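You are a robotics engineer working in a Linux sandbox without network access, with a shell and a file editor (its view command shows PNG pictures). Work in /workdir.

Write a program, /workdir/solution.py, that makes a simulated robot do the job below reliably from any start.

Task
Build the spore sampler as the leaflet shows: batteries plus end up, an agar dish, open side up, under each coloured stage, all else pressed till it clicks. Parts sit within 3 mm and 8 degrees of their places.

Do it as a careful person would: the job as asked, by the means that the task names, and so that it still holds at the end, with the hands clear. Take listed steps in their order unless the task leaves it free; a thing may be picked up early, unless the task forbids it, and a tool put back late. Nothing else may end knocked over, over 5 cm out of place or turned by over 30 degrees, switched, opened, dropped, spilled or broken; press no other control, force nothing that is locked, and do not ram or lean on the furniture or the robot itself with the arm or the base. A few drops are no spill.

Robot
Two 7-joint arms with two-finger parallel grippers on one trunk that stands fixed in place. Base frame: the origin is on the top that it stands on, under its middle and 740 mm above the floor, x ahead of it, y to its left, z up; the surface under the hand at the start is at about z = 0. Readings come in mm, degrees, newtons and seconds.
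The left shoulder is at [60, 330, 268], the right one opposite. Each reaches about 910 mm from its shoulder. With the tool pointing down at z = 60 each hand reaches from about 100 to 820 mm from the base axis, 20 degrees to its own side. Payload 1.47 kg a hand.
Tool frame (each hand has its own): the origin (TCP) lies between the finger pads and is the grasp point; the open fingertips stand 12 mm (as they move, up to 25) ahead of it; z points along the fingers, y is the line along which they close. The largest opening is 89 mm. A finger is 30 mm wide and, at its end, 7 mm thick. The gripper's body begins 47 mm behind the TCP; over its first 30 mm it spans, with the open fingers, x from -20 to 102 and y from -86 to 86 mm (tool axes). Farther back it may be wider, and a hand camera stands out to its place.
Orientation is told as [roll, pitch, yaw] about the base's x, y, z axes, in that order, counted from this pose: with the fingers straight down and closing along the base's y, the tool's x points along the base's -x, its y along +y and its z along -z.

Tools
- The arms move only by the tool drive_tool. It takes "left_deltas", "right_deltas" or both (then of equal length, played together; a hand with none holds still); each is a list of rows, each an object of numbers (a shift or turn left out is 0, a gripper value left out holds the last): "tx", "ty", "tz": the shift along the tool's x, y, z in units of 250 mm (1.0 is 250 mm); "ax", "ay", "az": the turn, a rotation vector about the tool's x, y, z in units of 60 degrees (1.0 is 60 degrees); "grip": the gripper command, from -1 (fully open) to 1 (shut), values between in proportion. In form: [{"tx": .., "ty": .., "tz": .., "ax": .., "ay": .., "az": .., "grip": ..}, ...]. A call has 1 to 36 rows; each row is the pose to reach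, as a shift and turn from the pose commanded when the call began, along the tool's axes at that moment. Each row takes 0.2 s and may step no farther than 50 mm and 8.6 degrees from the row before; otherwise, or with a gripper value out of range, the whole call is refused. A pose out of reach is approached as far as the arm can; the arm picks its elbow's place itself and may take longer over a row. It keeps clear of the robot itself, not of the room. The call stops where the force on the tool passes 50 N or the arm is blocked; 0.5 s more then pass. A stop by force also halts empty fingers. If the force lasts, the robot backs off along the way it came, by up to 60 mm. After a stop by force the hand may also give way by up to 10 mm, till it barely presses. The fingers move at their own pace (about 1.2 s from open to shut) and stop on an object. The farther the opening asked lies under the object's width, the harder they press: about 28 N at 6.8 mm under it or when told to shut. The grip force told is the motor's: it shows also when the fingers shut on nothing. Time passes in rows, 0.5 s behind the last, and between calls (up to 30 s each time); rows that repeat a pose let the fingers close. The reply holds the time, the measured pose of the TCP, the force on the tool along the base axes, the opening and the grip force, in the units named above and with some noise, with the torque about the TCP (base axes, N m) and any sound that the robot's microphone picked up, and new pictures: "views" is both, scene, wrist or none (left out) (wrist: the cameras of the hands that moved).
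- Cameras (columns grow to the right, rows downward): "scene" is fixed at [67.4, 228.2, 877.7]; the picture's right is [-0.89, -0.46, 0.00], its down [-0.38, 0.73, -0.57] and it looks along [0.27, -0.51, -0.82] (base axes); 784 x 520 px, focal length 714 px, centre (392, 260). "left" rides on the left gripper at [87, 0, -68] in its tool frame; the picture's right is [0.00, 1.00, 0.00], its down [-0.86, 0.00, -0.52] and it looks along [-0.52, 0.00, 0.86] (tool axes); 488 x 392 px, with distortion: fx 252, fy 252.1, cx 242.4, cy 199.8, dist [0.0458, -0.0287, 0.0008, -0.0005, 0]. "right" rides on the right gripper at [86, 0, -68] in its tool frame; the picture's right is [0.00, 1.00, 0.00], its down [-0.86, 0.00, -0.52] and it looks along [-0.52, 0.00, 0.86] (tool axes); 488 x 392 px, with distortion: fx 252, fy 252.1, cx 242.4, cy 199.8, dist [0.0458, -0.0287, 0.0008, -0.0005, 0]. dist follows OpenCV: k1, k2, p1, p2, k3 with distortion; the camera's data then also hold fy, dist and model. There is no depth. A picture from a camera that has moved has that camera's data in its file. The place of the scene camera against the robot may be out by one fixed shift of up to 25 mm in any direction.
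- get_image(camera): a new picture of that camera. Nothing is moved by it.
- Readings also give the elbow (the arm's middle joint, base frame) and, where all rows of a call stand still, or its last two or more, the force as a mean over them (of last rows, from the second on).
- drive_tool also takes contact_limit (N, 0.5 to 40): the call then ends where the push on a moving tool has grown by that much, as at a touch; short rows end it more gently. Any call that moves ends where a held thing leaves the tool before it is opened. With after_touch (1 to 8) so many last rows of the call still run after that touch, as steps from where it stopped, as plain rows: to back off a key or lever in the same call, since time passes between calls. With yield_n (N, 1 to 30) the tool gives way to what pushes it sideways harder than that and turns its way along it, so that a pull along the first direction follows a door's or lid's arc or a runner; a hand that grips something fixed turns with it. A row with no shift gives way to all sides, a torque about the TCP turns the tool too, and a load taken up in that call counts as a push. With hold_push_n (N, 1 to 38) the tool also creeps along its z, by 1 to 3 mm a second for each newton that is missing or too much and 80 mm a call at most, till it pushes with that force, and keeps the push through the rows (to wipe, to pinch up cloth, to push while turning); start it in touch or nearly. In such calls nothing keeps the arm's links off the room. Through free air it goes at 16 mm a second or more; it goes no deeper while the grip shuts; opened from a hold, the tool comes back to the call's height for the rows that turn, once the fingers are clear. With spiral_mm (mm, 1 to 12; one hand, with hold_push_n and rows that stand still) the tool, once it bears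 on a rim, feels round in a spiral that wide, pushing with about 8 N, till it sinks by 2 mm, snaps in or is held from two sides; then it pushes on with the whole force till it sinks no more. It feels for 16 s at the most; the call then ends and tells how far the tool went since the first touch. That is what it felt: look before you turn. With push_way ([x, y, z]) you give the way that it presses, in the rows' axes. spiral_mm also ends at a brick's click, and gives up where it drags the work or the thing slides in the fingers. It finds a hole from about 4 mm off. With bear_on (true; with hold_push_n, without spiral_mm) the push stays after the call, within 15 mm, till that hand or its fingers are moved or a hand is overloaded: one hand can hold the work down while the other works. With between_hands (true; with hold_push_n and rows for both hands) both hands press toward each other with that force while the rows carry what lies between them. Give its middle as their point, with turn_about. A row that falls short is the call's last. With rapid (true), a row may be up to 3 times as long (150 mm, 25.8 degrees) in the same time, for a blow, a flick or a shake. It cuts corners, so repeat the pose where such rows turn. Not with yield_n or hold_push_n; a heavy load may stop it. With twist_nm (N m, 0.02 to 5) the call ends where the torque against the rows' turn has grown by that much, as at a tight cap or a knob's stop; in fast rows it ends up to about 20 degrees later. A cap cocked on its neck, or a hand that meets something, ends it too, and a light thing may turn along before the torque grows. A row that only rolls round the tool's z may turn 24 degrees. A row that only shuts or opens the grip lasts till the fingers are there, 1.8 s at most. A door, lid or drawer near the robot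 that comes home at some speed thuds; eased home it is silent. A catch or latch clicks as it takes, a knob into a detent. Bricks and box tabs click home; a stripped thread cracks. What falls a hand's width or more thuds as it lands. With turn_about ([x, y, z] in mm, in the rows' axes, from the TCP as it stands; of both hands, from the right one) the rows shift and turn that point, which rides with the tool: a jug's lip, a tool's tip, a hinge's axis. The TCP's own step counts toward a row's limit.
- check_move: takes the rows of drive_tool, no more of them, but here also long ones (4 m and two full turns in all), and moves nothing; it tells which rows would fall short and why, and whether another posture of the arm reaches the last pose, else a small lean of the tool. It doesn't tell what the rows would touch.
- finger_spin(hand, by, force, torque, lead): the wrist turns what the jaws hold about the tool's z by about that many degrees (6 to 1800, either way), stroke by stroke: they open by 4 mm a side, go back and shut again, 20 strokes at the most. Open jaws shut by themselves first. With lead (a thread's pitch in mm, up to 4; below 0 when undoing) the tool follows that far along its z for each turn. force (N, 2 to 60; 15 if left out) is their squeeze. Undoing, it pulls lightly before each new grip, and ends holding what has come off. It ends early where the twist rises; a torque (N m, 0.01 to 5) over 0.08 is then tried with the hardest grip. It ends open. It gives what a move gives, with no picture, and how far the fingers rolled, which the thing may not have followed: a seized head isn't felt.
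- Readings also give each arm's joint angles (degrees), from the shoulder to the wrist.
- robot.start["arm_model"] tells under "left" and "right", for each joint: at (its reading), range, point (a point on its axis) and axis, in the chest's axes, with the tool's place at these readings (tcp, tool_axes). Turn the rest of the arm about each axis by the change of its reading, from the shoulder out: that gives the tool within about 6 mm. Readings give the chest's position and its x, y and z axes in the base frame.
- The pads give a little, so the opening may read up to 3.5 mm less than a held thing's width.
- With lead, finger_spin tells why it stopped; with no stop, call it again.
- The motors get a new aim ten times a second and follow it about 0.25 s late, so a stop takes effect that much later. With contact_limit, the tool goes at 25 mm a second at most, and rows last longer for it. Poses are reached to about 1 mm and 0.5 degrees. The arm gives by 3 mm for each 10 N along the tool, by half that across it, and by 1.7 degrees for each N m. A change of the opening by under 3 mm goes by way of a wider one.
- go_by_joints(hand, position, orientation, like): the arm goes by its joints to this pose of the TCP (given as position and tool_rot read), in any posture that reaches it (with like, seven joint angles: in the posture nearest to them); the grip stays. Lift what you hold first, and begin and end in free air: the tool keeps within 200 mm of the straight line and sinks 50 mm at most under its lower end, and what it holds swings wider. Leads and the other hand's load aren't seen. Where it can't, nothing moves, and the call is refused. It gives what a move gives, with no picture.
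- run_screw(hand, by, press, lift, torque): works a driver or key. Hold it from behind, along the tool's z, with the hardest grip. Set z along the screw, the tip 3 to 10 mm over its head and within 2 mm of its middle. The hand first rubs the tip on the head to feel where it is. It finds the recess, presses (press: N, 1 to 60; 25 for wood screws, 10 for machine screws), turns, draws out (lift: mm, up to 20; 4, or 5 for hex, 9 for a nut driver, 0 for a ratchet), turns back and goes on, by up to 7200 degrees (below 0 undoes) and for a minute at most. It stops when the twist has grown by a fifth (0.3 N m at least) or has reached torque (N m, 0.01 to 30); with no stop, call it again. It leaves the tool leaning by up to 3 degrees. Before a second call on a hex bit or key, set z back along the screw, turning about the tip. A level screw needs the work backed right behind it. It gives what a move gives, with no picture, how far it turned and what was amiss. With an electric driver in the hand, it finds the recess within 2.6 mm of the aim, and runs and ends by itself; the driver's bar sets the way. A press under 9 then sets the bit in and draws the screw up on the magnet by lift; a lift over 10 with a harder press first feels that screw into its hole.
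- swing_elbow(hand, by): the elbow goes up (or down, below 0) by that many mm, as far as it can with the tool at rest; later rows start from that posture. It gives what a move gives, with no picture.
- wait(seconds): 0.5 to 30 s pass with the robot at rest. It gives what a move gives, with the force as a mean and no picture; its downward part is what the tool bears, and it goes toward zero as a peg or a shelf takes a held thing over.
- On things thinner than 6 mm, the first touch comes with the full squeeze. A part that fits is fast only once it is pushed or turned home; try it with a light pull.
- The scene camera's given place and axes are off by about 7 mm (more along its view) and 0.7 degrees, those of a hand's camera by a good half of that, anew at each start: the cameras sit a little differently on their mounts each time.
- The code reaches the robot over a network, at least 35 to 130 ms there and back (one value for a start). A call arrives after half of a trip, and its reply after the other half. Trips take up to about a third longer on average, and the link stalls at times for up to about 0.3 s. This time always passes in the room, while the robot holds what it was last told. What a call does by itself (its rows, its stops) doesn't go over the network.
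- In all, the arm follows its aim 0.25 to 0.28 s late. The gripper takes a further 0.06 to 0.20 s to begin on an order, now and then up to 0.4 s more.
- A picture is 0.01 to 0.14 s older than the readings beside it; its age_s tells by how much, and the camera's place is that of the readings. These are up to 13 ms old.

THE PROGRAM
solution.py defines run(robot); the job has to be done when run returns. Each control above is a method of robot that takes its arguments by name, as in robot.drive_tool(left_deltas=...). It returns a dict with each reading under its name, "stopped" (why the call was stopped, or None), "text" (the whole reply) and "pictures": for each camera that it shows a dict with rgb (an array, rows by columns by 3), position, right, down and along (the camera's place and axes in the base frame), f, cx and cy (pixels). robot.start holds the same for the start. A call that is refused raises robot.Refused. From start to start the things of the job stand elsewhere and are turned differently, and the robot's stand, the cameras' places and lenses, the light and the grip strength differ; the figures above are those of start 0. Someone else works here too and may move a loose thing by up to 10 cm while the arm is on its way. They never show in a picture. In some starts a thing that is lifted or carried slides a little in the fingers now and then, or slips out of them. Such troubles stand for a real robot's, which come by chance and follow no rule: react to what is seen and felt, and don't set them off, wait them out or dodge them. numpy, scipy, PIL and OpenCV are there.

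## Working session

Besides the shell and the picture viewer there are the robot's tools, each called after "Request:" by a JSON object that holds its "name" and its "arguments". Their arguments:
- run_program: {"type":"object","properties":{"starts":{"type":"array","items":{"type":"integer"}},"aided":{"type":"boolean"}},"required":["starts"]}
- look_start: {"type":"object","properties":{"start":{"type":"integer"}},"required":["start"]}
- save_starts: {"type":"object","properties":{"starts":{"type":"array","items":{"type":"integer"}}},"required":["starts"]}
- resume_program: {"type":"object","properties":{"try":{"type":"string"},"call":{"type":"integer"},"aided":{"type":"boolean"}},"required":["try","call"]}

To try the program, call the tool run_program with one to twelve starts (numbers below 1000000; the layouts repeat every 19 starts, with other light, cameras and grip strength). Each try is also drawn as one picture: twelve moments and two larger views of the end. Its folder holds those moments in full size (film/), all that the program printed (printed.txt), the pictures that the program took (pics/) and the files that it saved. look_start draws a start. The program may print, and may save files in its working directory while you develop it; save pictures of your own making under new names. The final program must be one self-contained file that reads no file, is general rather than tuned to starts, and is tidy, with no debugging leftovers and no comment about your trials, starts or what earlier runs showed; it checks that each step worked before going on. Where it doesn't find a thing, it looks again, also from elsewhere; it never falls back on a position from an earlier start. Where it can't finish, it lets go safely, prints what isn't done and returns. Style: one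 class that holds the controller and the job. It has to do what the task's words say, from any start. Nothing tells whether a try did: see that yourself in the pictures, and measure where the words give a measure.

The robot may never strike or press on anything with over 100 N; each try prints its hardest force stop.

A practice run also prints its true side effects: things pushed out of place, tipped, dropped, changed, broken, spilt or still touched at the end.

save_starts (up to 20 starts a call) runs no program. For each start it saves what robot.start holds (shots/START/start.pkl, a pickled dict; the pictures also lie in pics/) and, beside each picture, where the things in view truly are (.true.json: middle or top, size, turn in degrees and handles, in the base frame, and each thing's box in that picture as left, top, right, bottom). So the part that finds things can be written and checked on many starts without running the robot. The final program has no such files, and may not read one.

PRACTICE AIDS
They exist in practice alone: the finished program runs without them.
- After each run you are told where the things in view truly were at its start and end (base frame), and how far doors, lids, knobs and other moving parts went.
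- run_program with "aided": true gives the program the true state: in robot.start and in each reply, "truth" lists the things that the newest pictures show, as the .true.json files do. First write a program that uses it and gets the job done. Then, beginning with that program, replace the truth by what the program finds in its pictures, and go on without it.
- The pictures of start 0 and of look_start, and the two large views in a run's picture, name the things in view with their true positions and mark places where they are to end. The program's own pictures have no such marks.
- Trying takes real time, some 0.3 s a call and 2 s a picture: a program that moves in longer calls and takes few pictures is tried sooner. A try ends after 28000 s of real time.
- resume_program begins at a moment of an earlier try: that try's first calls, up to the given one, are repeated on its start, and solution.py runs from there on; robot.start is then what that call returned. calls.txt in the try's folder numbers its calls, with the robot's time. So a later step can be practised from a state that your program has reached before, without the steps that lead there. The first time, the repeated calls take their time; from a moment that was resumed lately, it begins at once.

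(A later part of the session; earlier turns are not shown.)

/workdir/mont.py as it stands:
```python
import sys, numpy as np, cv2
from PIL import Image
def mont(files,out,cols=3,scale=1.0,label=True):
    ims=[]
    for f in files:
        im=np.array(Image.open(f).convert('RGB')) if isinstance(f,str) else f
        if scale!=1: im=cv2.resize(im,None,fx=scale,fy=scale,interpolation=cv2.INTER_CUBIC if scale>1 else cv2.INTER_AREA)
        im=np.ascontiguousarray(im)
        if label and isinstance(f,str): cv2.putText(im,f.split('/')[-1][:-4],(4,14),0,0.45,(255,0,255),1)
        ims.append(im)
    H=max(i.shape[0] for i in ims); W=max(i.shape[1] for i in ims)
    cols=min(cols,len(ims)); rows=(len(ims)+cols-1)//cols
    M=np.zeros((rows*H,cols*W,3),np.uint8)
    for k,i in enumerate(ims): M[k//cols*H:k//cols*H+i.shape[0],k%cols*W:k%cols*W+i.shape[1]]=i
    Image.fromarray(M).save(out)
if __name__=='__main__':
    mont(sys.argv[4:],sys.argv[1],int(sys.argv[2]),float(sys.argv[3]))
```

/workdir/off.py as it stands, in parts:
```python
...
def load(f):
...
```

```bash
cd /workdir; cat src/18_kit.py src/20_motion.py
```

```text
# ---------------------------------------------------------------------- the kit
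COLOURS = {  # hue, its tolerance, least and most saturation, least and most brightness
    "purple": (295, 45, 0.3, 1, 0.1, 1), "blue": (218, 18, 0.5, 1, 0.1, 1),
    "green": (115, 42, 0.4, 1, 0.1, 1), "yellow": (51, 12, 0.55, 1, 0.2, 1),
    "red": (2, 13, 0.55, 1, 0.15, 1), "orange": (20, 7, 0.58, 1, 0.2, 1),
    "amber": (33, 7, 0.66, 1, 0.2, 1), "moss": (110, 55, 0.15, 0.8, 0.05, 0.6),
    "warm": (31, 10, 0.2, 1, 0.2, 1), "wood": (35, 10, 0.24, 0.66, 0.25, 1), "grey": (0, 180, 0, 0.33, 0.25, 1),
    "black": (0, 180, 0, 0.4, 0, 0.45), "dyed": (215, 175, 0.45, 1, 0.1, 1)}
STAGES = ("purple", "blue", "green", "yellow", "red")

# sign: what a thing is sought by: a colour, and the height and half sizes of its clearest outline.
SHAPES = {
    colour: turned(
        colour + " stage",
        [(0, 19, colour), (24.8, 19), (24.8, 0.3), (27.9, 0.7, colour), (27.9, 21.8, colour),
         (24.2, 22.3), (24.2, 26.3), (21, 26.3), (20.6, 22.4, colour), (0, 22.4)],
        sign=(colour, 22, 28, 28), tiers=[(0, 0, 0, 28, 22), (0, 0, 0, 24.5, 26.8)],
        grips=[(56, 4, 22)], lead=5, clicks=True)
    for colour in STAGES}
SHAPES.update(
    dish=turned(
        "agar dish",
        [(0, 0, "grey"), (19.4, 0), (19.6, 15), (17.9, 15), (18, 8.7, "warm"), (0, 8.7)],
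        sign=("amber", 15, 19, 19), grips=[(39, 6.5, 15), (39, 2.5, 15)], lead=5, clicks=False),
    cap=turned(
        "dust cap",
        [(0, 12, "orange"), (10.4, 12), (10.4, 0.3), (13.4, 0.6, "orange"), (13.3, 15.7, "orange"),
         (0, 15.7)],
        sign=("orange", 16, 13.4, 13.4), grips=[(27, 3.5, 16)], lead=13, clicks=True),
    battery=turned(
        "battery",
        [(0, 0.8), (12.8, 0.8, "moss"), (12.9, 33.8), (12.8, 47.6, "grey"), (3.5, 48), (3.4, 49.8),
         (0, 49.8)],
        sign=("grey", 48, 12.8, 12.8), grips=[(26, 40, 47.6), (26, 12, 47.6)], lead=35, clicks=False),
    meter=turned(
        "flow meter",
        [(0, 1.2), (4.7, 1.2, "black"), (4.9, 13.2), (9.3, 13.2, "black"), (9.3, 23),
         (9.2, 67.6, "black"), (9.2, 74.8, "black"), (0, 74.8)],
        sign=("black", 75, 9.2, 9.2), grips=[(18.6, 50, 75), (18.6, 28, 75)], lead=13, clicks=True),
    cone=turned(
        "inlet cone",
        [(7.3, 25, "grey"), (24.8, 10), (24.8, 0), (27.9, 0), (27.9, 11.9, "grey"), (9.9, 26.9),
         (9.7, 39.6), (7.3, 40)],
        sign=("grey", 12, 28, 28), tiers=[(0, 0, 0, r, top) for r, top in
                                           ((28, 16), (23, 21), (17, 27), (10, 40))],
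        grips=[(20, 28.3, 40), (56, 2.5, 12)], lead=5, clicks=True),
    cover=boxy(
        "battery cover", 21.8, 38.6, 21.6, sign=("black", 22, 21.8, 38.6), grips=[(43.6, 4, 21.6)], lead=5, clicks=True,
        paint={"black": patch((-18, 0, 18), np.linspace(-35, 35, 6), (0, 21.6))}))
BASE = boxy(
    "base", 100, 50, 46, sign=("grey", 50, 22.5, 22.5),
    tiers=[(0, 100, 50, 0, 46), (66, 18, 35, 0, 50.5), (-5, 0, 0, 24.5, 51)],
    edges=np.vstack([outline(100, 50, 46.2), hoop(13.5, 45.4, 66, 16), hoop(13.5, 45.4, 66, -16),
                     hoop(5.35, 45.4, -74)]),
    paint={"grey": patch(np.linspace(-92, 40, 9), (-42, -30, 30, 42), 46)})
BOARD = boxy("board", 170, 317, 9, edges=outline(170, 317, 9))
LEAFLET = boxy("leaflet", 0.5, 210, 297, paint={"near busy": patch(-1, np.arange(-200, 201, 10), (20, 50, 80, 110))})

# The leaflet's steps: the part, and the place of its foot in the base's axes.
STEPS = [("battery", (66, 16, 12)), ("battery", (66, -16, 12)), ("cover", (66, 0, 46)),
         *[(kind, (-5, 0, 46 + 22 * i)) for i, colour in enumerate(STAGES) for kind in ("dish", colour)],
         ("cone", (-5, 0, 156)), ("cap", (-5, 0, 183)), ("meter", (-74, 0, 33))]
COUNTS = Counter(kind for kind, _ in STEPS)
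CELL, MAP_CORNER, MAP_SIZE = 3.0, (-30.0, -900.0), (260, 600)
MAP_SPOTS = MAP_CORNER + CELL * np.stack(np.meshgrid(*map(np.arange, MAP_SIZE)), -1)
SURE = 0.4
RANGE = 330


def cell_of(points):
    """Column and row on the table's maps."""
    return np.rint((points[..., :2] - MAP_CORNER) / CELL).astype(int).T.tolist()


HOVER, CRUISE, RELEASE = 80, 98, 9
LEANS = ((15, 5), (30, 10), (30, 0), (45, 10), (45, 0), (45, -4), (60, 0))


class SporeSampler:
    """The controller and the job."""

    def __init__(self, robot):
        self.robot = robot
        self.state = robot.start
        self.chest = np.array(robot.start["chest position"], float)
        self.arms = {hand: self.arm_model(hand) for hand in HANDS}
        self.aim = {hand: self.pose(hand) for hand in HANDS}
        self.mount = {hand: np.zeros(6) for hand in HANDS}
        self.held = dict.fromkeys(HANDS)
        self.sounds = []
        self.fixtures = np.vstack([block(*row) for row in STAND])
        self.cloths = self.fixtures[:0]
        self.board = self.leaflet = self.base = None
        self.parts, self.failures = [], []
        self.active = None

    # ------------------------------------------------------------------ kinematics
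    def arm_model(self, hand):
        """The arm's joints in the base frame, with all of them at zero."""
        model = self.robot.start["arm_model"][hand]
        points = np.array(model["point"] + [model["tcp"]], float) + self.chest
        axes = np.vstack([unit(model["axis"]), model["tool_axes"]])
        for i, reading in enumerate(model["at"]):
            back = turn(axes[i], -reading)
            points[i + 1:] = points[i] + (points[i + 1:] - points[i]) @ back.T
            axes[i + 1:] = axes[i + 1:] @ back.T
        return Record(shoulder=points[0], links=np.diff(points, axis=0), axes=axes[:7],
                      tool=axes[7:].T, limits=np.array(model["range"], float))

    def forward(self, hand, q):
        """Joint points (the TCP last), joint axes and tool axes for rows of angles."""
        arm = self.arms[hand]
        axes, points = [], [np.tile(arm.shoulder, (len(q), 1))]
        frame = np.tile(np.eye(3), (len(q), 1, 1))
        for i in range(7):
            axes.append(frame @ arm.axes[i])
            frame = frame @ turn(arm.axes[i], q[:, i])
            points.append(points[-1] + frame @ arm.links[i])
        return np.stack(points, 1), np.stack(axes, 1), frame @ arm.tool

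    def inverse(self, hand, positions, axes):
        """Elbow-up joint angles for tool poses, and how far each keeps from a limit."""
        arm = self.arms[hand]
        positions, axes = np.reshape(positions, (-1, 3)), np.reshape(axes, (-1, 3, 3))
        out = positions - 200 * axes[:, :, 2] - arm.shoulder
        bearing = np.degrees(np.arctan2(out[:, 1], out[:, 0]))
        yaw = np.degrees(np.arctan2(-axes[:, 0, 1], axes[:, 1, 1]))
        q = np.tile([0.0, 0, 0, 110, 0, 70, 0], (len(out), 1))
        q[:, 0], q[:, 6] = bearing * arm.axes[0, 2], (bearing - yaw + 180) * arm.axes[6, 2]
        moved = [0, 1, 3, 4, 5, 6]
        for _ in range(16):
            points, joints, tool = self.forward(hand, q)
            miss = np.hstack([positions - points[:, 7], 200 * np.radians(turn_between(tool, axes))])
            if np.abs(miss).max() < 0.1:
                break
            j = np.dstack([np.cross(joints, points[:, 7:] - points[:, :7]), 200 * joints])[:, moved]
            step = np.linalg.solve(j @ j.transpose(0, 2, 1) + 60 * np.eye(6), j @ miss[..., None])
            step = np.degrees(step[..., 0])
            q[:, moved] += step * np.minimum(1, 25 / np.abs(step).max(1, keepdims=True).clip(1e-9))
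        q[:, [0, 4, 6]] = (q[:, [0, 4, 6]] + 180) % 360 - 180
        room = np.minimum(q - arm.limits[:, 0], arm.limits[:, 1] - q).min(1)
        room = np.minimum(room, np.minimum(q[:, 3] - 24, np.abs(q[:, 5]) - 4))
        return q, np.where(np.abs(miss).max(1) < 0.5, room, -99)

    # ------------------------------------------------------------------ readings
    def pose(self, hand):
        axes = Rotation.from_euler("xyz", self.state[hand + "_tool_rot"], degrees=True).as_matrix()
        return np.array(self.state[hand + "_position"], float), axes @ TOOL_DOWN

    def joints(self, hand):
        return np.array(self.state[hand + "_joint angles"], float)

    def opening(self, hand):
        return self.state[hand + "_gripper_width"]

    def force(self, hand):
        return np.array(self.state[hand + "_wrist_force"], float)

    def take(self, reply):
        self.state = reply
        self.sounds += [word.strip() for word in str(reply.get("heard") or "").split(",") if word]
        return reply["stopped"]

    # ------------------------------------------------------------------ moves
    def drive(self, hand, position, axes=None, pace=40.0, opening=None, rest=0, **options):
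        """A straight move of the tool, pace mm to a row. Returns why it stopped, if it did."""
        start, frame = self.aim[hand]
        axes = frame if axes is None else axes
        shift, twist = (position - start) @ frame, turn_between(frame, axes) @ frame
        count = int(np.ceil(max(np.linalg.norm(shift) / pace, np.linalg.norm(twist) / 7, 1)))
        count = min(count, 36 - rest)
        rows = []
        for i in [*range(1, count + 1)] + [count] * rest:
            values = np.r_[shift / 250, twist / 60] * i / count
            rows.append(dict(zip(("tx", "ty", "tz", "ax", "ay", "az"), values.tolist())))
            if opening is not None:
                rows[-1]["grip"] = float(np.clip(1 - 2 * opening / FULL_OPENING, -1, 1))
        stopped = self.take(self.robot.drive_tool(**{hand + "_deltas": rows}, **options))
        short = np.linalg.norm(self.pose(hand)[0] - position) > 12
        self.aim[hand] = self.pose(hand) if stopped or short else (np.array(position, float), axes)
        return stopped or ("fell short" if short else None)

    def shift(self, hand, by, **options):
        return self.drive(hand, self.aim[hand][0] + by, **options)

    def set_opening(self, hand, opening):
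        return self.shift(hand, 0, opening=opening)

    def go(self, hand, position, axes, q):
        """A move by the joints. Returns why it failed, if it did."""
        angles = Rotation.from_matrix(axes @ TOOL_DOWN).as_euler("xyz", degrees=True)
        try:
            stopped = self.take(self.robot.go_by_joints(
                hand=hand, position=np.asarray(position, float).tolist(),
                orientation=angles.tolist(), like=q.tolist()))
        except self.robot.Refused as refusal:
            return str(refusal)
        self.aim[hand] = self.pose(hand) if stopped else (np.array(position, float), axes)
        return stopped
```

```bash
cd /workdir; cat src/30_vision.py
```

```text
    # ------------------------------------------------------------------ pictures
    def view_of(self, hand, picture):
        """A picture freed of distortion, with the state of the hand that took it."""
        lens = np.array([[picture["f"], 0, picture["cx"]],
                         [0, picture.get("fy", picture["f"]), picture["cy"]], [0, 0, 1]], float)
        rgb = np.asarray(picture["rgb"], np.uint8)
        maps = cv2.initUndistortRectifyMap(lens, np.array(picture.get("dist", [0] * 5), float),
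                                           None, lens, rgb.shape[1::-1], cv2.CV_32FC1)
        u, _, v = np.linalg.svd(np.array([picture[k] for k in ("right", "down", "along")], float).T)
        held = self.held[hand] and self.in_room(hand)
        return Record(rgb=cv2.remap(rgb, *maps, cv2.INTER_CUBIC, borderMode=cv2.BORDER_REPLICATE),
                      lens=lens, place=np.array(picture["position"], float), axes=u @ v, hand=hand,
                      tool=self.pose(hand), opening=self.opening(hand), held=held, layers={})

    def snap(self, hand):
        return self.view_of(hand, self.robot.get_image(camera=hand)["pictures"][hand])

    def camera(self, view):
        mount = self.mount[view.hand]
        return view.place + view.axes @ mount[:3], view.axes @ spin(mount[3:])

    def project(self, view, points):
        """Pixels and depths of points."""
        eye, axes = self.camera(view)
        p = (points - eye) @ (view.lens @ axes.T).T
        return p[..., :2] / np.maximum(p[..., 2:], 1), p[..., 2]

    def layer(self, view, name):
        """A map of the picture: where it is free of the hand, its edges, or one colour."""
        if name not in view.layers:
            make = dict(free=self.free_map, edges=self.edge_map, contours=self.contours).get(name)
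            view.layers[name] = make(view) if make else self.colour_map(view, name)
        return view.layers[name]

    def free_map(self, view):
        free = np.zeros(view.rgb.shape[:2], np.uint8)
        free[7:-7, 7:-7] = 1
        position, axes = view.tool
        lumps = [position + box @ axes.T for box in finger_boxes(view.opening)]
        if view.held:
            lumps.append(view.held.place + view.held.shape.hull @ view.held.axes.T)
        for lump in lumps:
            hull = cv2.convexHull(self.project(view, lump)[0].clip(-3000, 3000).astype(np.int32))
            cv2.fillConvexPoly(free, hull, 0)
            cv2.polylines(free, [hull], True, 0, 8 if self.mount[view.hand].any() else 36)
        return free

    @staticmethod
    def edge_map(view):
        """Each pixel's edge direction at twice its angle, longer for a clearer edge."""
        image = cv2.GaussianBlur(np.sqrt(view.rgb.astype(np.float32) + 10) * 20, None, 0.7)
        gx, gy = (cv2.Sobel(image, -1, i, 1 - i, scale=0.125) for i in (1, 0))
        xx, yy, xy = (cv2.transform(p, np.ones((1, 3))) for p in (gx * gx, gy * gy, gx * gy))
        return cv2.GaussianBlur(np.dstack([xx - yy, 2 * xy]) / (xx + yy + 30)[..., None], None, 0.7)

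    def contours(self, view):
        """The pixels on sharp edges, and for each a pixel farther along its edge."""
        image = cv2.GaussianBlur((np.sqrt(view.rgb + 10.0) * 15.5).astype(np.uint8), None, 0.7)
        rows, columns = np.nonzero(cv2.Canny(image, 12, 24, L2gradient=True) & self.layer(view, "free"))
        across = np.arctan2(*self.layer(view, "edges")[rows, columns, ::-1].T) / 2
        pixels = np.c_[columns, rows, np.ones(len(rows))]
        return np.stack([pixels, pixels + np.c_[-np.sin(across), np.cos(across), 0 * across]])

    def colour_map(self, view, name):
        if name == "busy":
            return (np.linalg.norm(self.layer(view, "edges"), axis=2) > 0.4).astype(np.uint8)
        if name.startswith("near "):
            return cv2.dilate(self.layer(view, name[5:]), np.ones((11, 11)))
        if name.startswith("sharp "):
            return self.layer(view, name[6:]) & self.layer(view, "near busy")
        if "hsv" not in view.layers:
            view.layers["hsv"] = cv2.split(cv2.cvtColor(view.rgb, cv2.COLOR_RGB2HSV_FULL))
        hue, saturation, value = view.layers["hsv"]
        middle_hue, tolerance, *limits = COLOURS[name]
        near = np.abs((np.arange(256) * 360 / 256 - middle_hue + 180) % 360 - 180) <= tolerance
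        least_s, most_s, least_v, most_v = (int(255 * limit) for limit in limits)
        return (near[hue] & (saturation >= least_s) & (saturation <= most_s)
                & (value >= least_v) & (value <= most_v)).astype(np.uint8)

    @staticmethod
    def pick(image, pixels):
        """The map's values at these pixels; those of its border for pixels beyond it."""
        at = (pixels + 0.5).astype(int)
        return image[at[..., 1].clip(0, image.shape[0] - 1), at[..., 0].clip(0, image.shape[1] - 1)]

    # ------------------------------------------------------------------ edge fitting
    def in_sight(self, view, thing, points, grazing, screens=None):
        """Which points of a thing, given in its own axes, neither it nor a screen hides."""
        rays = unit((self.camera(view)[0] - thing.place) @ thing.axes - points)
        steps = np.array([1.5, 3, 5, 8, 12, 17, 23, 30, 40, 55])
        depth = thing.shape.distance(points[:, None] + rays[:, None] * steps[:, None])
        seen = (depth > np.minimum(grazing * steps, 1) - 0.4).all(1)
        if screens is not None and len(screens):
            probes = points[seen, None] + rays[seen, None] * np.arange(4, 200, 14)[:, None]
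            seen[seen] = gaps(thing.place + probes @ thing.axes.T, screens).min(1) > 0
        return seen

    def edges_seen(self, view, thing, screens=None):
        """The edges that a thing shows in a view: points, pixels and normals in the picture."""
        eye = (self.camera(view)[0] - thing.place) @ thing.axes
        rims = [thing.shape.edges[:0]]
        for (r0, z0), (r1, z1) in thing.shape.walls:
            cosine = (r0 + (r1 - r0) / (z1 - z0) * (eye[2] - z0)) / (np.hypot(*eye[:2]) + 1e-9)
            for side in (-1, 1) if abs(cosine) < 0.95 else ():
                a = np.arctan2(eye[1], eye[0]) + side * np.arccos(cosine)
                out = np.array([np.cos(a), np.sin(a), 0])
                rims.append(stroke(r0 * out + z0 * UP, r1 * out + z1 * UP))
        edges = np.vstack([thing.shape.edges, *rims])
        grazing = np.where(np.arange(len(edges)) < len(thing.shape.edges), 0.06, 0)[:, None]
        edges = edges[self.in_sight(view, thing, edges[:, :3], grazing, screens)]
        points = thing.place + edges[:, :3] @ thing.axes.T
        pixels, depth = self.project(view, points)
        ahead = self.project(view, points + edges[:, 3:] @ thing.axes.T)[0] - pixels
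        good = (np.linalg.norm(ahead, axis=1) * depth > 0.35 * view.lens[0, 0]) & (depth > 20)
        return points[good], pixels[good], unit(ahead[good, ::-1] * (1, -1))

    @staticmethod
    def edge_offsets(view, pixels, normals, reach):
        """How far along its normal the clearest near edge lies from each pixel, and its weight."""
        steps = np.arange(-reach - 1.5, reach + 1.6, 0.5)
        across = pixels[:, None] + steps[:, None] * normals[:, None]
        strip = sum(cv2.remap(view.rgb, (across + side * normals[:, None, ::-1] * (1, -1))
                              .astype(np.float32), None, cv2.INTER_CUBIC).astype(np.float32)
                    for side in (-1, 0, 1)) / 3
        slope = np.sqrt(((strip[:, 2:] - strip[:, :-2]) ** 2).mean(2))
        before, here, after = slope[:, :-2], slope[:, 1:-1], slope[:, 2:]
        merit = (here >= before) * (here > after) * np.sqrt(here)
        merit *= np.exp(-(steps[2:-2] / reach) ** 2)
        at = np.arange(len(pixels)), merit.argmax(1)
        bend = np.minimum(before[at] - 2 * here[at] + after[at], -1e-6)
        offsets = steps[2:-2][at[1]] + np.clip(0.25 * (before[at] - after[at]) / bend, -0.3, 0.3)
        return offsets, (merit[at] > 0) * np.clip(here[at] / 8 - 0.3, 0, 1)

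    def fit(self, thing, views, slack, reaches=(4, 3, 2, 1.5), frame=np.eye(3), calibrate=False):
        """A copy of the thing, moved till its edges lie on those of the pictures.

        slack tells how far it may be off along and about the frame's axes. With
        calibrate, the mount of the camera that took the views is fitted as well.
        """
        thing = Record(**vars(thing))
        screens = self.screens(thing)
        stiffness = 1 / np.r_[slack, [6, 6, 6, 1, 1, 1] if calibrate else []].clip(1e-3) ** 2
        moved = np.r_[np.zeros(6), self.mount[views[0].hand] if calibrate else []]
        for reach in reaches:
            rows, offsets, weights = [np.zeros((0, len(moved)))], [[]], [[]]
            pivot = middle(thing)
            for view in views:
                points, pixels, normals = self.edges_seen(view, thing, screens)
                usable = self.usable(view, thing, pixels)
                if not usable.any():
                    continue
                points, pixels, normals = points[usable], pixels[usable], normals[usable]
                eye, axes = self.camera(view)
                pull = np.c_[normals, -(normals * pixels).sum(1)] @ view.lens @ axes.T
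                pull /= ((points - eye) @ axes[:, 2])[:, None]
                columns = [pull @ frame, np.radians(np.cross(points - pivot, pull)) @ frame]
                if calibrate:
                    columns += [-pull @ axes, -np.radians(np.cross(points - eye, pull)) @ axes]
                offset, weight = self.edge_offsets(view, pixels, normals, reach)
                rows, offsets, weights = rows + [np.hstack(columns)], offsets + [offset], weights + [weight]
            rows, offsets, weights = np.vstack(rows), np.hstack(offsets), np.hstack(weights)
            step, misses = np.zeros(len(moved)), 0.3 * offsets
            for _ in range(4):
                weighted = rows.T * weights / (1 + (3.5 * misses / reach) ** 2)
                step = np.linalg.solve(weighted @ rows + np.diag(stiffness),
                                       weighted @ offsets - stiffness * moved)
                misses = offsets - rows @ step
            moved += step
            twist = spin(frame @ step[3:6])
            thing.place = pivot + frame @ step[:3] + twist @ (thing.place - pivot)
            thing.axes = twist @ thing.axes
            if calibrate:
                self.mount[views[0].hand] = moved[6:].copy()
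        thing.match = (weights * (np.abs(misses) < 0.7)).sum() / max(len(misses), 20)
        return thing

    def usable(self, view, thing, pixels):
        """Which of a thing's pixels lie in the picture, and not behind the hand."""
        if thing.hand == view.hand:
            return ((pixels > 7) & (pixels < np.array(view.rgb.shape[1::-1]) - 8)).all(-1)
        return self.pick(self.layer(view, "free"), pixels) > 0
```

```bash
cd /workdir; cat src/35_find.py
```

```text
    # ------------------------------------------------------------------ finding things
    def screens(self, thing):
        """The blocks of the other things near one, which may hide it."""
        near = [blocks_of(other) for other in [self.base, *self.parts]
                if other and other.tag is not thing.tag and not other.hand and not thing.hand
                and np.linalg.norm((other.place - thing.place)[:2]) < 150]
        return grown(np.vstack(near), -1) if near else None

    def overhead(self, views, colour, level):
        """Maps of one level: the share of the views that show the colour there, and their count."""
        total = 0
        for view in views:
            eye, axes = self.camera(view)
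            cells = np.c_[CELL * np.eye(3)[:, :2], np.r_[MAP_CORNER, level] - eye]
            free = self.layer(view, "free")
            both = cv2.warpPerspective(
                np.dstack([self.layer(view, colour) & free, free]), view.lens @ axes.T @ cells,
                MAP_SIZE, flags=cv2.WARP_INVERSE_MAP | cv2.INTER_NEAREST)
            near = cv2.circle(np.zeros(both.shape[:2], np.uint8), cell_of(eye), int(RANGE / CELL), 1, -1)
            total = total + both * near[..., None]
        shown, count = cv2.split(total.astype(np.float32))
        return shown / (count + 0.3), count

    def votes(self, views, level, distance):
        """A map of one level: how much edge lies at this distance round each spot, facing it."""
        total = np.zeros(MAP_SIZE[::-1], np.float32)
        for view in views:
            eye, axes = self.camera(view)
            rays = self.layer(view, "contours") @ np.linalg.inv(view.lens).T @ axes.T
            here, ahead = rays[..., :2] * (level - eye[2]) / np.minimum(rays[..., 2:], -1e-3)
            near = np.hypot(*here.T) < RANGE
            here, along = here[near] + eye[:2], (ahead - here)[near]
            for side in (-distance, distance):
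                at = np.array(cell_of(here + unit(along[:, ::-1]) * (side, -side)))
                inside = ((at >= 0) & (at < np.c_[list(MAP_SIZE)])).all(0)
                np.add.at(total, tuple(at[::-1, inside]), np.hypot(*along[inside].T).clip(0, 2.5))
        return cv2.GaussianBlur(total, None, 0.9)

    def spots(self, views, colour, level, radii, count):
        """The likeliest places of an outline of these half sizes, with this colour within."""
        share, seen = self.overhead(views, colour, level)
        votes = {radius: self.votes(views, level, radius) for radius in radii}
        merit = np.sqrt(votes[radii[0]] * votes[radii[1]]) / (seen + 1.5)
        merit -= cv2.GaussianBlur(merit, None, 4)
        merit *= 0.1 + cv2.GaussianBlur(share, None, 0.5 * min(radii) / CELL)
        peaks = (merit == cv2.dilate(merit, np.ones((9, 9)))) & (merit > 0)
        places = np.c_[MAP_SPOTS[peaks], np.full(peaks.sum(), level)][np.argsort(-merit[peaks])[:200]]
        free = gaps(places - (0, 0, max(level - 60, 5)), self.obstacles()) > 3
        return list(places[free][:count])

    def best_views(self, views, point, count):
        """The nearest views that show the point."""
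        seen = [(self.project(view, point), view) for view in views]
        seen = [(depth * (1 + (np.linalg.norm(pixel - view.lens[:2, 2]) / 260) ** 4), i)
                for i, ((pixel, depth), view) in enumerate(seen)
                if depth > 50 and self.pick(self.layer(view, "free"), pixel)]
        return [views[i] for _, i in sorted(seen)[:count]]

    def likeness(self, thing, views, shifts=np.zeros((1, 3))):
        """How well the pictures show the thing's edges and colours, for each shift of it."""
        sums = np.zeros((4, len(shifts)))
        screens = self.screens(thing)
        for view in views:
            points, _, normals = self.edges_seen(view, thing, screens)
            doubled = np.c_[normals[:, 0] ** 2 - normals[:, 1] ** 2, 2 * normals.prod(1)]
            at = self.project(view, points + shifts[:, None])[0]
            usable = self.usable(view, thing, at)
            agreement = (self.pick(self.layer(view, "edges"), at) * doubled).sum(-1)
            sums[:2] += (agreement * usable).sum(1), usable.sum(1)
            for colour, points in thing.shape.paint.items():
                points = points[self.in_sight(view, thing, points, 0.15, screens)]
                at = self.project(view, thing.place + points @ thing.axes.T + shifts[:, None])[0]
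                usable = self.usable(view, thing, at)
                sums[2:] += (self.pick(self.layer(view, colour), at) * usable).sum(1), usable.sum(1)
        likeness = sums[0] / (sums[1] + 10) * (sums[2] + 2) / (sums[3] + 4)
        return likeness, likeness * np.sqrt(sums[1]) * (1 if thing.axes[2, 2] > 0.7 else 0.87)

    @staticmethod
    def stances(shape):
        """The ways that a thing may be turned where it rests: the usual ones, then the others."""
        def ways(lean, step, axis=(0, 1, 0), end=360):
            return list(turn(UP, np.arange(0, end, step)) @ turn(axis, lean))

        if shape is BASE:
            return [ways(0, 4)]
        if not shape.radius:
            return [ways(0, 9, end=180) + ways(14, 12) + ways(10, 12, (1, 0, 0)),
                    ways(90, 9, end=180) + ways(90, 9, (1, 0, 0), 180)]
        return [ways(0, 360) + ways(180, 360) + ways(18, 60),
                ways(90, 15) + ways(123, 20) * (shape is SHAPES["cone"])]

    def search(self, shape, spot, views, floor=0.0):
        """The best account of the pictures by a thing of this shape near the spot."""
        floor = max(floor, self.ground(spot))
        views = self.best_views(views, np.r_[spot[:2], floor + shape.height / 2], 1 if shape is BASE else 4)
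        shifts = patch(*[np.arange(-12, 13, 3)] * 2, 0)
        slack = [9, 9, 15, 0, 0, 5] if shape is BASE else [4, 4, 3, 8, 8, 8]
        best = None
        for stances in self.stances(shape) if views else ():
            guesses = []
            for axes in stances:
                place = spot[:2] - axes[:2, 2] * shape.height / 2
                guess = thing_at(shape, np.r_[place, floor - (shape.hull @ axes[2]).min()], axes)
                evidence = self.likeness(guess, views, shifts)[1]
                guess.place += shifts[evidence.argmax()]
                guesses.append((evidence.max(), guess))
            for _, guess in sorted(guesses, key=lambda pair: -pair[0])[:3]:
                found = self.judged(self.fit(guess, views, slack, (5, 3, 2, 1.5)), views)
                best = found if not best or found.evidence > best.evidence else best
            if best.likeness > SURE:
                break
        return best

    def judged(self, thing, views):
        thing.likeness, thing.evidence = (score[0] for score in self.likeness(thing, views))
        return thing

    def ground(self, point):
        """The height of what a loose thing at this point would rest on."""
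        under = [blocks_of(thing)[0] for thing in (self.board, self.base) if thing]
        return max([row[6] for row in under if gaps(np.r_[point[:2], row[6]], row[None]) <= 0.01] + [0])

    def obstacles(self):
        things = [thing for thing in [self.base, *self.parts] if thing and not thing.hand]
        return np.vstack([self.fixtures, *map(blocks_of, things)])

    def find_base(self, views):
        """The base, sought by its steel ring."""
        colour, level, *radii = BASE.sign
        for spot in self.spots(views, colour, level + 7, radii, 12):
            base = self.search(BASE, spot, views)
            if base and base.likeness > 0.5:
                return base
        return None

    def find_fixtures(self, views):
        """Map the board with its block, the leaflet behind it and the cloths."""
        wood = self.overhead(views, "wood", 9)[0]
        inner, outer = (cv2.blur(wood, (int(340 / CELL) + k, int(634 / CELL) + k)) for k in (0, 10))
        at = np.unravel_index((inner - 0.9 * outer).argmax(), wood.shape)
        self.board = self.fit(thing_at(BOARD, np.r_[MAP_SPOTS[at], 0], np.eye(3)), views,
                              [20, 20, 0, 0, 0, 3], (12, 8, 4, 2))
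        place, axes = self.board.place, self.board.axes
        leaflet = thing_at(LEAFLET, place + axes @ (173.5, 0, 8), axes @ turn((0, 1, 0), 30.6))
        shifts = patch(np.arange(-6, 19, 3), np.arange(-150, 151, 3), 0)
        leaflet.place += shifts[self.likeness(leaflet, views, shifts)[1].argmax()]
        leaflet = self.fit(leaflet, views, [5, 5, 0, 0, 0, 3], (8, 5, 3, 2))
        self.leaflet=leaflet
        yaw = np.degrees(np.arctan2(-leaflet.axes[0, 1], leaflet.axes[1, 1]))
        x, y, _ = leaflet.place + turn(UP, yaw) @ (-3, 0, 0)
        self.fixtures = np.vstack([
            *[block(*row) for row in STAND], block(x + 90, y, 90, 210, 2, 0, 268, yaw, 0.59),
            block(*(place + axes @ (-98, -10, 0))[:2], 19, 19, 0, 0, 26)])
        cloth = cv2.blur(self.overhead(views, "dyed", 25)[0], (5, 5)) > 0.45
        depth = cv2.distanceTransform(cloth.astype(np.uint8), cv2.DIST_L2, 3) * CELL
        cores = (depth > 42) & (gaps(np.dstack([MAP_SPOTS, depth * 0 + 25]), self.fixtures) > 0)
        cores[np.arange(len(cores)) % 5 > 0] = cores[:, np.arange(cores.shape[1]) % 5 > 0] = False
        self.cloths = np.vstack([self.fixtures[:0], *[
            block(*spot, 0, 0, r - 4, 0, 55) for spot, r in zip(MAP_SPOTS[cores], depth[cores])]])

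    def find_parts(self, views, floor=0.0):
        """Add the parts that aren't known yet, as far as the pictures show them."""
        for standing, least in (True, SURE), (True, 0.3), (False, 0.3):
            for kind, shape in SHAPES.items():
                wanted = COUNTS[kind] - sum(part.shape is shape for part in self.parts)
                if not wanted:
                    continue
                colour, level, *radii = shape.sign
                if not standing:
                    colour, level = next(iter(shape.paint)), shape.radius or radii[0]
                    radii = [shape.radius or radii[1], shape.height / 2]
                spots = self.spots(views, colour, floor + level + 4.5, radii, wanted + (1 if least == SURE else 4))
                found = []
                for spot in spots:
                    if sum(part.likeness > SURE for part in found) < wanted:
                        found += filter(None, [self.search(shape, spot, views, floor)])
                found.sort(key=lambda part: -part.likeness)
                self.log[kind]=self.log.get(kind,[])+found
                for part in found:
                    if wanted and part.likeness > least and gaps(middle(part), self.obstacles()) > 3:
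                        self.parts.append(part)
                        wanted -= 1
```

```bash
cd /workdir; cat src/40_plan.py; cat off.py; cat dev_collect.py
```

```text
    # ------------------------------------------------------------------ planning
    def in_room(self, hand, pose=None):
        """The part in a hand, as it lies in the room with the tool at this pose."""
        position, axes = pose or self.pose(hand)
        part = self.held[hand]
        return changed(part, place=position + axes @ part.place, axes=axes @ part.axes)

    def body(self, hand, q, openings, load=None):
        """Balls that enclose the forearm, the hand and its load, for rows of joint angles."""
        points, _, axes = self.forward(hand, q)
        balls = np.vstack([hand_balls(opening) for opening in openings])
        if load:
            hull = load.place + load.shape.hull[::max(1, len(load.shape.hull) // 40)] @ load.axes.T
            balls = np.vstack([balls, np.c_[hull, np.zeros(len(hull))]])
        forearm = np.linspace(points[:, 3], points[:, 5], 5, axis=1)
        centres = points[:, 7:] + balls[:, :3] @ axes.transpose(0, 2, 1)
        return np.hstack([centres, forearm]), np.r_[balls[:, 3], [55] * 5]

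    def surroundings(self, hand, without=None):
        """All that this hand must keep off; loose parts and the other arm with a margin."""
        solid = [self.fixtures] + [blocks_of(self.base)] * bool(self.base) if self.base else [self.fixtures]
        solid += [grown(blocks_of(part), 0 if part.seated else 2) for part in self.parts
                  if not part.hand and not (without and part.tag is without.tag)]
        return np.vstack(solid)

    @staticmethod
    def room_for(centres, radii, blocks):
        """The gap between each ball and the nearest block, up to 40."""
        flat = centres.reshape(-1, 3)
        low, high = flat.min(0), flat.max(0)
        size = np.hypot(blocks[:, 2], blocks[:, 3]) + blocks[:, 4] + blocks[:, 8] * blocks[:, 6] + 95
        near = (np.abs(blocks[:, :2] - (low + high)[:2] / 2) < (high - low)[:2] / 2 + size[:, None]).all(1)
        return np.minimum(gaps(centres, blocks[near]) - radii, 40)

    def ways(self, hand, hold, target, openings):
        """The tool poses at which a part held so lies as the target does, the best first."""
        turns = np.arange(0, 360, 15 if target.shape.radius else 180)
        axes = target.axes @ turn(UP, turns) @ hold.axes.T
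        positions = target.place - axes @ hold.place
        good = axes[:, 2, 2] < -0.3
        if not good.any():
            return []
        positions, axes = positions[good], axes[good]
        q, limits = self.inverse(hand, np.vstack([positions, positions + HOVER * UP]), np.vstack([axes, axes]))
        q, limits = q[:len(axes)], limits.reshape(2, -1).min(0)
        centres, radii = self.body(hand, q, openings)
        room = self.room_for(centres, radii, self.surroundings(hand, target))
        floor = np.minimum(self.room_for(centres, radii, blocks_of(self.board)), centres[..., 2] - radii)
        cloth = self.room_for(centres, radii, self.cloths).min(1)
        tight = np.maximum(room, 0) - np.where(radii > 10, 3, 0)
        cost = ((4 / (np.maximum(tight, 0) + 2) ** 2).sum(1) + np.maximum(6 - cloth, 0) * 0.5
                + np.maximum(25 - limits, 0) / 5 + angle(axes[:, :, 2], -UP) / 10
                + np.abs(q[:, 6] - self.joints(hand)[6]) / 200)
        good = (limits > 4) & (tight.min(1) > 0.5) & (floor.min(1) > 1)
        return [Record(cost=cost[i], position=positions[i], axes=axes[i])
                for i in np.argsort(cost) if good[i]]

    @staticmethod
    def holds(part):
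        """The ways to have a part between the fingers, in the tool's axes."""
        for rank, (width, low, high) in enumerate(part.shape.grips):
            for lean, aside in [(0, 0), *[(sign * a, b) for a, b in LEANS for sign in (1, -1)]]:
                tool = tool_axes(0 if part.shape.radius else 90, lean)
                level = low + (15 - aside) * abs(tool[2, 0])
                if level < high - 4:
                    end = np.array([-aside * np.sign(tool[2, 0]), 0, fingertip(width)])
                    yield changed(part, place=end - tool.T @ (level * UP), axes=tool.T, width=width,
                                  cost=4 * rank + abs(lean) / 10 + max(0, 8 + level - high))

    def plan_grip(self, part, targets, hands=HANDS):
        """The best way to grip a part so that it can be put at one of the targets."""
        best = None
        for hold in sorted(self.holds(part), key=lambda hold: hold.cost):
            for hand in hands:
                cost = hold.cost + 2 * (hand != self.active)
                for spare in (12, 7) if not best or cost < best.cost else ():
                    picks = [way for way in self.ways(hand, hold, part, (hold.width, hold.width + spare))
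                             if not self.refused(hand, way)]
                    if picks:
                        break
                else:
                    continue
                cost += picks[0].cost + 3 * (spare < 12)
                for target in targets if not best or cost < best.cost else ():
                    puts = self.ways(hand, hold, target, (hold.width, hold.width + RELEASE))
                    if puts and (not best or cost + puts[0].cost < best.cost):
                        best = Record(cost=cost + puts[0].cost, hand=hand, hold=hold, target=target,
                                      opening=hold.width + spare, way=picks[0], put=puts[0])
                    if puts:
                        break
        return best

    def refused(self, hand, way):
        """Whether the arm has failed to reach much the same pose before."""
        return any(hand == other and np.linalg.norm(way.position - position) < 15
                   and np.linalg.norm(turn_between(way.axes, axes)) < 25
                   for other, position, axes in self.failures)

    def path_is_clear(self, hand, stops):
        """Whether the hand keeps clear while its joints go straight through these stops."""
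        q = np.vstack([np.linspace(a, b, 2 + int((np.abs(b - a) / (2, 2, 3, 3, 6, 6, 12)).max()))
                       for a, b in zip(stops, stops[1:])])
        centres, radii = self.body(hand, q, [self.opening(hand)], self.held[hand])
        other = self.body(OTHER[hand], self.joints(OTHER[hand])[None], [FULL_OPENING])[0][0, -9:]
        blocks = np.vstack([self.surroundings(hand), *[block(x, y, 0, 0, 70, z - 70, z + 70) for x, y, z in other]])
        room = np.minimum(self.room_for(centres, radii, blocks), centres[..., 2] - radii - CRUISE + 15).min(1)
        return room.min() >= min(15, min(room[0], room[-1]) - 1) and room.min() > 5

    def travel(self, hand, position, axes):
        """Bring the tool to a pose in free air: up, across and down. Tells whether it got there."""
        start, frame = self.aim[hand]
        bearing = heading(position - self.arms[hand].shoulder)
        via = self.arms[hand].shoulder + turn(UP, bearing) @ (380, 0, 130), tool_axes(bearing)
        for detour, level in [(d, z) for d in ([], [via]) for z in range(100, 440, 40)]:
            poses = [(np.r_[start[:2], max(start[2], level)], frame), *detour,
                     (np.r_[position[:2], max(position[2], level)], axes)]
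            q, limits = self.inverse(hand, [p for p, _ in poses], [a for _, a in poses])
            if poses[0][0][2] == start[2]:
                q[0], limits[0] = self.joints(hand), 9
            if limits.min() > 1 and self.path_is_clear(hand, q):
                break
        else:
            return False
        if level > start[2] and self.drive(hand, poses[0][0]):
            return False
        if any(self.go(hand, *pose, angles) for pose, angles in zip(poses[1:], q[1:])):
            return False
        return level <= position[2] or not self.drive(hand, position)
"""offline harness"""
import pickle,glob,sys,time,numpy as np,cv2
from mont import mont
np.set_printoptions(precision=2,suppress=True,linewidth=170)
exec(compile(''.join(open(f).read() for f in sorted(glob.glob('/workdir/src/*.py'))),'sol','exec'))
class FakeRobot:
    Refused=RuntimeError
    def __init__(s,start): s.start=start
def sets():
    F={}
    for f in glob.glob('runs/008_*/pics.pkl')+glob.glob('runs/009_*/pics.pkl')+glob.glob('runs/010_*/pics.pkl'):
        F[int(f.split('start')[1].split('/')[0])%19]=f
    return dict(sorted(F.items()))
def mk(S,p):
    S.state=p['read']; v=S.view_of(p['cam'],p); v.tag=p['tag']; v.truth=p['truth']; return v
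def load(f):
    D=pickle.load(open(f,'rb'))
    if isinstance(D,list):
        n=int(f.split('start')[1].split('/')[0])%19
        D=dict(pics=D,start=pickle.load(open('shots/%d/start.pkl'%n,'rb')))
    S=SporeSampler(FakeRobot(D['start'])); V=[mk(S,p) for p in D['pics']]
    T=[]
    for tr in [D['start'].get('truth')]+[p['truth'] for p in D['pics']]:
        for t in tr or []:
            if not any(t['name']==u['name'] and np.hypot(*np.subtract(t['centre'],u['centre'])[:2])<8 for u in T): T.append(t)
    return S,V,T
def draw(S,v,things,c=None,w=70,sc=3,free=False):
    im=v.rgb.copy()
    if free: im=(im*(0.5+0.5*S.layer(v,'free')[...,None])).astype(np.uint8)
    if c is None and w: c=S.project(v,middle(things[0]))[0]
    if w:
        o=np.rint(c-w).astype(int); im=cv2.warpAffine(im,np.array([[1,0,-o[0]],[0,1,-o[1]]],float),(2*w,2*w))
    else: o=np.zeros(2)
    im=cv2.resize(im,None,fx=sc,fy=sc,interpolation=cv2.INTER_CUBIC)
    for t in things:
        for a in (S.edges_seen(v,t,S.screens(t))[1]-o+0.5)*sc-0.5:
            if abs(a).max()<5000: cv2.circle(im,(int(round(a[0])),int(round(a[1]))),1 if sc>1.5 else 0,(255,0,255),-1)
    return im

import pickle
class Dev(SporeSampler):
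    pics=[]
    def pic(s,h,tag):
        o=s.robot.get_image(camera=h); p=dict(o['pictures'][h]); p.update(tag=tag,cam=h,truth=o.get('truth'),read={k:v for k,v in s.state.items() if k not in('pictures','truth','text')}); s.pics.append(p)
    def to(s,h,p,R):
        q,room=s.inverse(h,p,R)
        if room[0]<2: return False
        r=s.go(h,np.array(p,float),R,q[0])
        if r: print(h,p,r)
        return not r
    def vp(s,c,yaw,pitch):
        R=tool_axes(yaw,pitch); return np.array(c,float)-R@CAMERA_PLACE,R
    def park(s,h): s.to(h,[100,SIDE[h]*660,400],tool_axes(SIDE[h]*20))
def run(robot):
    s=Dev(robot); s.pics=[]
    for h in HANDS: s.drive(h,np.r_[s.pose(h)[0][:2],360])
    s.park('right')
    B=[t for t in robot.start['truth'] if 'base' in t['name']][0]['centre']; B=np.array([B[0],B[1],55.])
    for h,ys in(('left',(500,300,100,-100)),('right',(-700,-500,-300))):
        for x,yy in((230,ys),(470,ys[::-1])):
            for y in yy:
                for yaw in(0,-SIDE[h]*20,SIDE[h]*20,SIDE[h]*45):
                    if s.to(h,*s.vp([x,y,350],yaw,CAMERA_PITCH)): s.pic(h,'survey'); break
                else: print('no view',h,x,y)
        s.to(h,[B[0]-40,B[1]+SIDE[h]*100,300],tool_axes(SIDE[h]*40))
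        d=B-s.arms[h].shoulder; az=np.degrees(np.arctan2(d[1],d[0]))
        for dy,pitch in((-155,30),(-100,0),(-35,0),(35,25),(100,0),(155,0)):
            R=tool_axes(az+180+dy,pitch); along=R@[-0.518,0,0.855]
            if s.to(h,*s.vp(B-200*along,az+180+dy,pitch)): s.pic(h,'base')
            else: print('no cal',h,dy,end='; ')
        s.drive(h,s.pose(h)[0]+[0,SIDE[h]*60,130]); s.park(h)
    pickle.dump(dict(pics=s.pics,start=robot.start),open('pics.pkl','wb'))
```

View /workdir/start0/pics/000_scene.png

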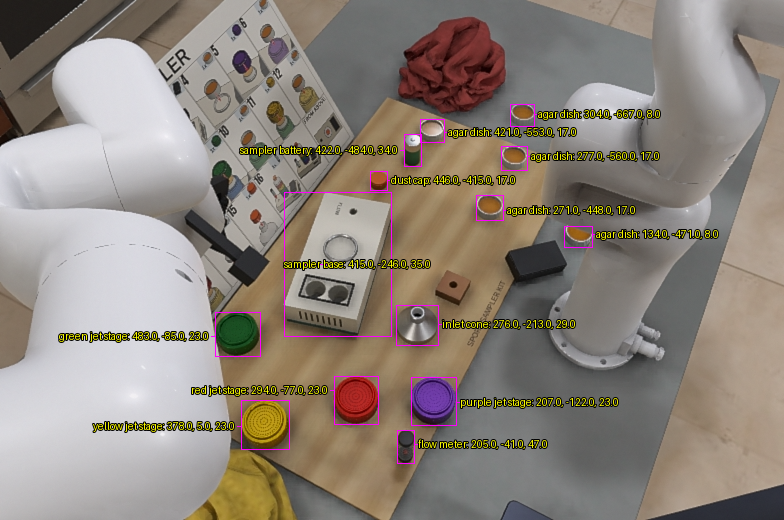

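```bash
cd /workdir; cat t18.py; cat t15.py; cat mont.py; ls runs; ls runs/007*; python3 -c "
import json
d=json.load(open('shots/0/pics/000_scene.true.json'))
print(json.dumps(d)[:3500])"
```

```text
from off import *
cal=pickle.load(open('tmp/cal.pkl','rb'))
Ls=[int(a) for a in sys.argv[1:]]
byname={s.name:s for s in SHAPES.values()}
for L,f in sets().items():
    if Ls and L not in Ls: continue
    S,V,T=load(f); t=[t for t in T if 'base' in t['name']][0]; S.mount=cal[L]
    S.base=thing_at(BASE,np.r_[t['centre'][:2],t['foot_top_z'][0]],turn(UP,t['yaw'])); S.find_fixtures(V)
    for n,p,a in pickle.load(open('tmp/parts%d.pkl'%L,'rb')):
        q=thing_at(byname[n],p,a)
        if tilt(q)<6.5: q.place[2]=S.ground(p); q.axes=turn(UP,heading(a[:,0]))
        elif q.shape.radius: q.axes=turn(UP,heading(a[:,2]))@turn((0,1,0),tilt(q))
        S.parts.append(q)
    t0=time.time(); o=''
    for k,at in STEPS:
        best=None
        for p in sorted([p for p in S.parts if p.shape is SHAPES[k] and not p.seated],key=lambda p:np.linalg.norm(p.place-S.base.place)):
            seat=changed(p,place=S.base.place+S.base.axes@at,axes=S.base.axes,seated=True)
            best=S.plan_grip(p,[seat])
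            break
        if best:
            S.active=best.hand; lean=np.degrees(np.arcsin(best.hold.axes[0,2]))
            o+=' %s%s%d'%(k[:3],best.hand[0].upper(),best.cost)+('/%d'%round(lean) if abs(lean)>1 else '')+('n' if best.opening-best.hold.width<12 else '')
        else: o+=' %s-NONE%s,%d'%(k[:3],p.place.round(),tilt(p))
        S.parts[[q is p for q in S.parts].index(True)]=seat
    print(L,round(time.time()-t0),o,flush=True)
from off import *
cal=pickle.load(open('tmp/cal.pkl','rb'))
def kind(n):
    for k in SHAPES:
        if k in n.split() and not (k=='battery' and 'cover' in n): return k
Ls=[int(a) for a in sys.argv[1:]]
for L,f in sets().items():
    if Ls and L not in Ls: continue
    S,V,T=load(f); t=[t for t in T if 'base' in t['name']][0]
    t0=time.time(); b=S.find_base([v for v in V if v.tag=='survey']); print('base',b and (b.place[:2]-t['centre'][:2]).round(),round(time.time()-t0),end=' ')
    for v in V: v.layers={}
    S.mount=cal[L]; S.log={}
    S.base=S.fit(thing_at(BASE,np.r_[t['centre'][:2],t['foot_top_z'][0]],turn(UP,t['yaw'])),V,[2,2,1,0,0,2])
    vs=V; t0=time.time()
    S.find_fixtures(vs); S.find_parts(vs)
    print('L',L,round(time.time()-t0),'s leaflet',S.leaflet.place-S.board.place,S.leaflet.match.round(2),len(S.cloths),'parts',len(S.parts))
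    o=''
    for k,found in S.log.items():
        o+=' '+k[:3]+':'; false=0
        tt=[t for t in T if kind(t['name'])==k]
        for p in found:
            d=[np.linalg.norm(middle(p)-t['centre']) for t in tt]
            acc=any(p is q for q in S.parts)
            if acc:
                bad=tt and (min(d)>3.5 or abs(tilt(p)-tt[np.argmin(d)]['tilt'])>8)
                o+='%d'%(p.likeness*100)+('[!%.0fmm tilt %.0f/%s @%s]'%(min(d),tilt(p),tt[np.argmin(d)]['tilt'],tt[np.argmin(d)]['centre']) if bad else '')+','
            elif tt and min(d)>15: false=max(false,p.likeness)
        o+='(%d)'%(false*100)
    print(o,flush=True)
    pickle.dump([(p.shape.name,p.place,p.axes) for p in S.parts],open('tmp/parts%d.pkl'%L,'wb'))
import sys, numpy as np, cv2
from PIL import Image
def mont(files,out,cols=3,scale=1.0,label=True):
    ims=[]
    for f in files:
        im=np.array(Image.open(f).convert('RGB')) if isinstance(f,str) else f
        if scale!=1: im=cv2.resize(im,None,fx=scale,fy=scale,interpolation=cv2.INTER_CUBIC if scale>1 else cv2.INTER_AREA)
        im=np.ascontiguousarray(im)
        if label and isinstance(f,str): cv2.putText(im,f.split('/')[-1][:-4],(4,14),0,0.45,(255,0,255),1)
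        ims.append(im)
    H=max(i.shape[0] for i in ims); W=max(i.shape[1] for i in ims)
    cols=min(cols,len(ims)); rows=(len(ims)+cols-1)//cols
    M=np.zeros((rows*H,cols*W,3),np.uint8)
    for k,i in enumerate(ims): M[k//cols*H:k//cols*H+i.shape[0],k%cols*W:k%cols*W+i.shape[1]]=i
    Image.fromarray(M).save(out)
if __name__=='__main__':
    mont(sys.argv[4:],sys.argv[1],int(sys.argv[2]),float(sys.argv[3]))
002_start2
003_start2
004_start2
005_start2
006_start2
007_start2
008_start0
008_start4
009_start20
009_start21
009_start22
009_start24
009_start25
009_start26
009_start27
009_start28
009_start29
009_start30
009_start31
009_start32
010_start33
010_start34
010_start35
010_start36
010_start37
calls.txt
film
film.png
pics
pics.pkl
printed.txt
solution.py
{"time_s": 0.0, "things": [{"name": "sampler base", "centre": [415.0, -246.0, 35.0], "size": [200.0, 100.0, 51.0], "yaw": 105.0, "tilt": 0, "foot_top_z": [9.0, 60.0], "box": [284, 192, 391, 336]}, {"name": "agar dish", "centre": [304.0, -667.0, 8.0], "size": [39.0, 39.0, 15.0], "yaw": -94.0, "tilt": 0, "foot_top_z": [0.0, 15.0], "box": [510, 104, 534, 126]}, {"name": "agar dish", "centre": [277.0, -560.0, 17.0], "size": [39.0, 39.0, 15.0], "yaw": -68.0, "tilt": 0, "foot_top_z": [9.0, 24.0], "box": [501, 146, 527, 170]}, {"name": "agar dish", "centre": [271.0, -448.0, 17.0], "size": [39.0, 39.0, 15.0], "yaw": 136.0, "tilt": 0, "foot_top_z": [9.0, 24.0], "box": [476, 195, 503, 220]}, {"name": "agar dish", "centre": [134.0, -471.0, 8.0], "size": [39.0, 39.0, 15.0], "yaw": 177.0, "tilt": 0, "foot_top_z": [0.0, 15.0], "box": [564, 226, 592, 247]}, {"name": "agar dish", "centre": [421.0, -553.0, 17.0], "size": [39.0, 39.0, 15.0], "yaw": 146.0, "tilt": 0, "foot_top_z": [9.0, 24.0], "box": [420, 119, 444, 142]}, {"name": "sampler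 battery", "centre": [422.0, -484.0, 34.0], "size": [26.0, 26.0, 50.0], "yaw": 113.0, "tilt": 0, "foot_top_z": [9.0, 59.0], "box": [404, 134, 421, 166]}, {"name": "sampler battery", "centre": [201.0, -633.0, 25.0], "size": [26.0, 26.0, 50.0], "yaw": 164.0, "tilt": 0, "foot_top_z": [0.0, 50.0]}, {"name": "purple jet stage", "centre": [207.0, -122.0, 23.0], "size": [56.0, 56.0, 27.0], "yaw": 20.0, "tilt": 0, "foot_top_z": [9.0, 36.0], "box": [411, 377, 456, 425]}, {"name": "blue jet stage", "centre": [563.0, 0.0, 14.0], "size": [56.0, 56.0, 27.0], "yaw": -13.0, "tilt": 0, "foot_top_z": [0.0, 27.0]}, {"name": "green jet stage", "centre": [483.0, -85.0, 23.0], "size": [56.0, 56.0, 27.0], "yaw": -90.0, "tilt": 0, "foot_top_z": [9.0, 36.0], "box": [215, 312, 260, 356]}, {"name": "yellow jet stage", "centre": [378.0, 5.0, 23.0], "size": [56.0, 56.0, 27.0], "yaw": -90.0, "tilt": 0, "foot_top_z": [9.0, 36.0], "box": [241, 400, 289, 449]}, {"name": "red jet stage", "centre": [294.0, -77.0, 23.0], "size": [56.0, 56.0, 27.0], "yaw": 59.0, "tilt": 0, "foot_top_z": [9.0, 36.0], "box": [334, 376, 378, 424]}, {"name": "inlet cone", "centre": [276.0, -213.0, 29.0], "size": [56.0, 56.0, 40.0], "yaw": -127.0, "tilt": 0, "foot_top_z": [9.0, 49.0], "box": [396, 305, 438, 345]}, {"name": "dust cap", "centre": [446.0, -415.0, 17.0], "size": [27.0, 27.0, 16.0], "yaw": 3.0, "tilt": 0, "foot_top_z": [9.0, 25.0], "box": [370, 171, 387, 190]}, {"name": "flow meter", "centre": [205.0, -41.0, 47.0], "size": [19.0, 19.0, 75.0], "yaw": -154.0, "tilt": 0, "foot_top_z": [9.0, 84.0], "box": [397, 430, 414, 463]}]}
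```

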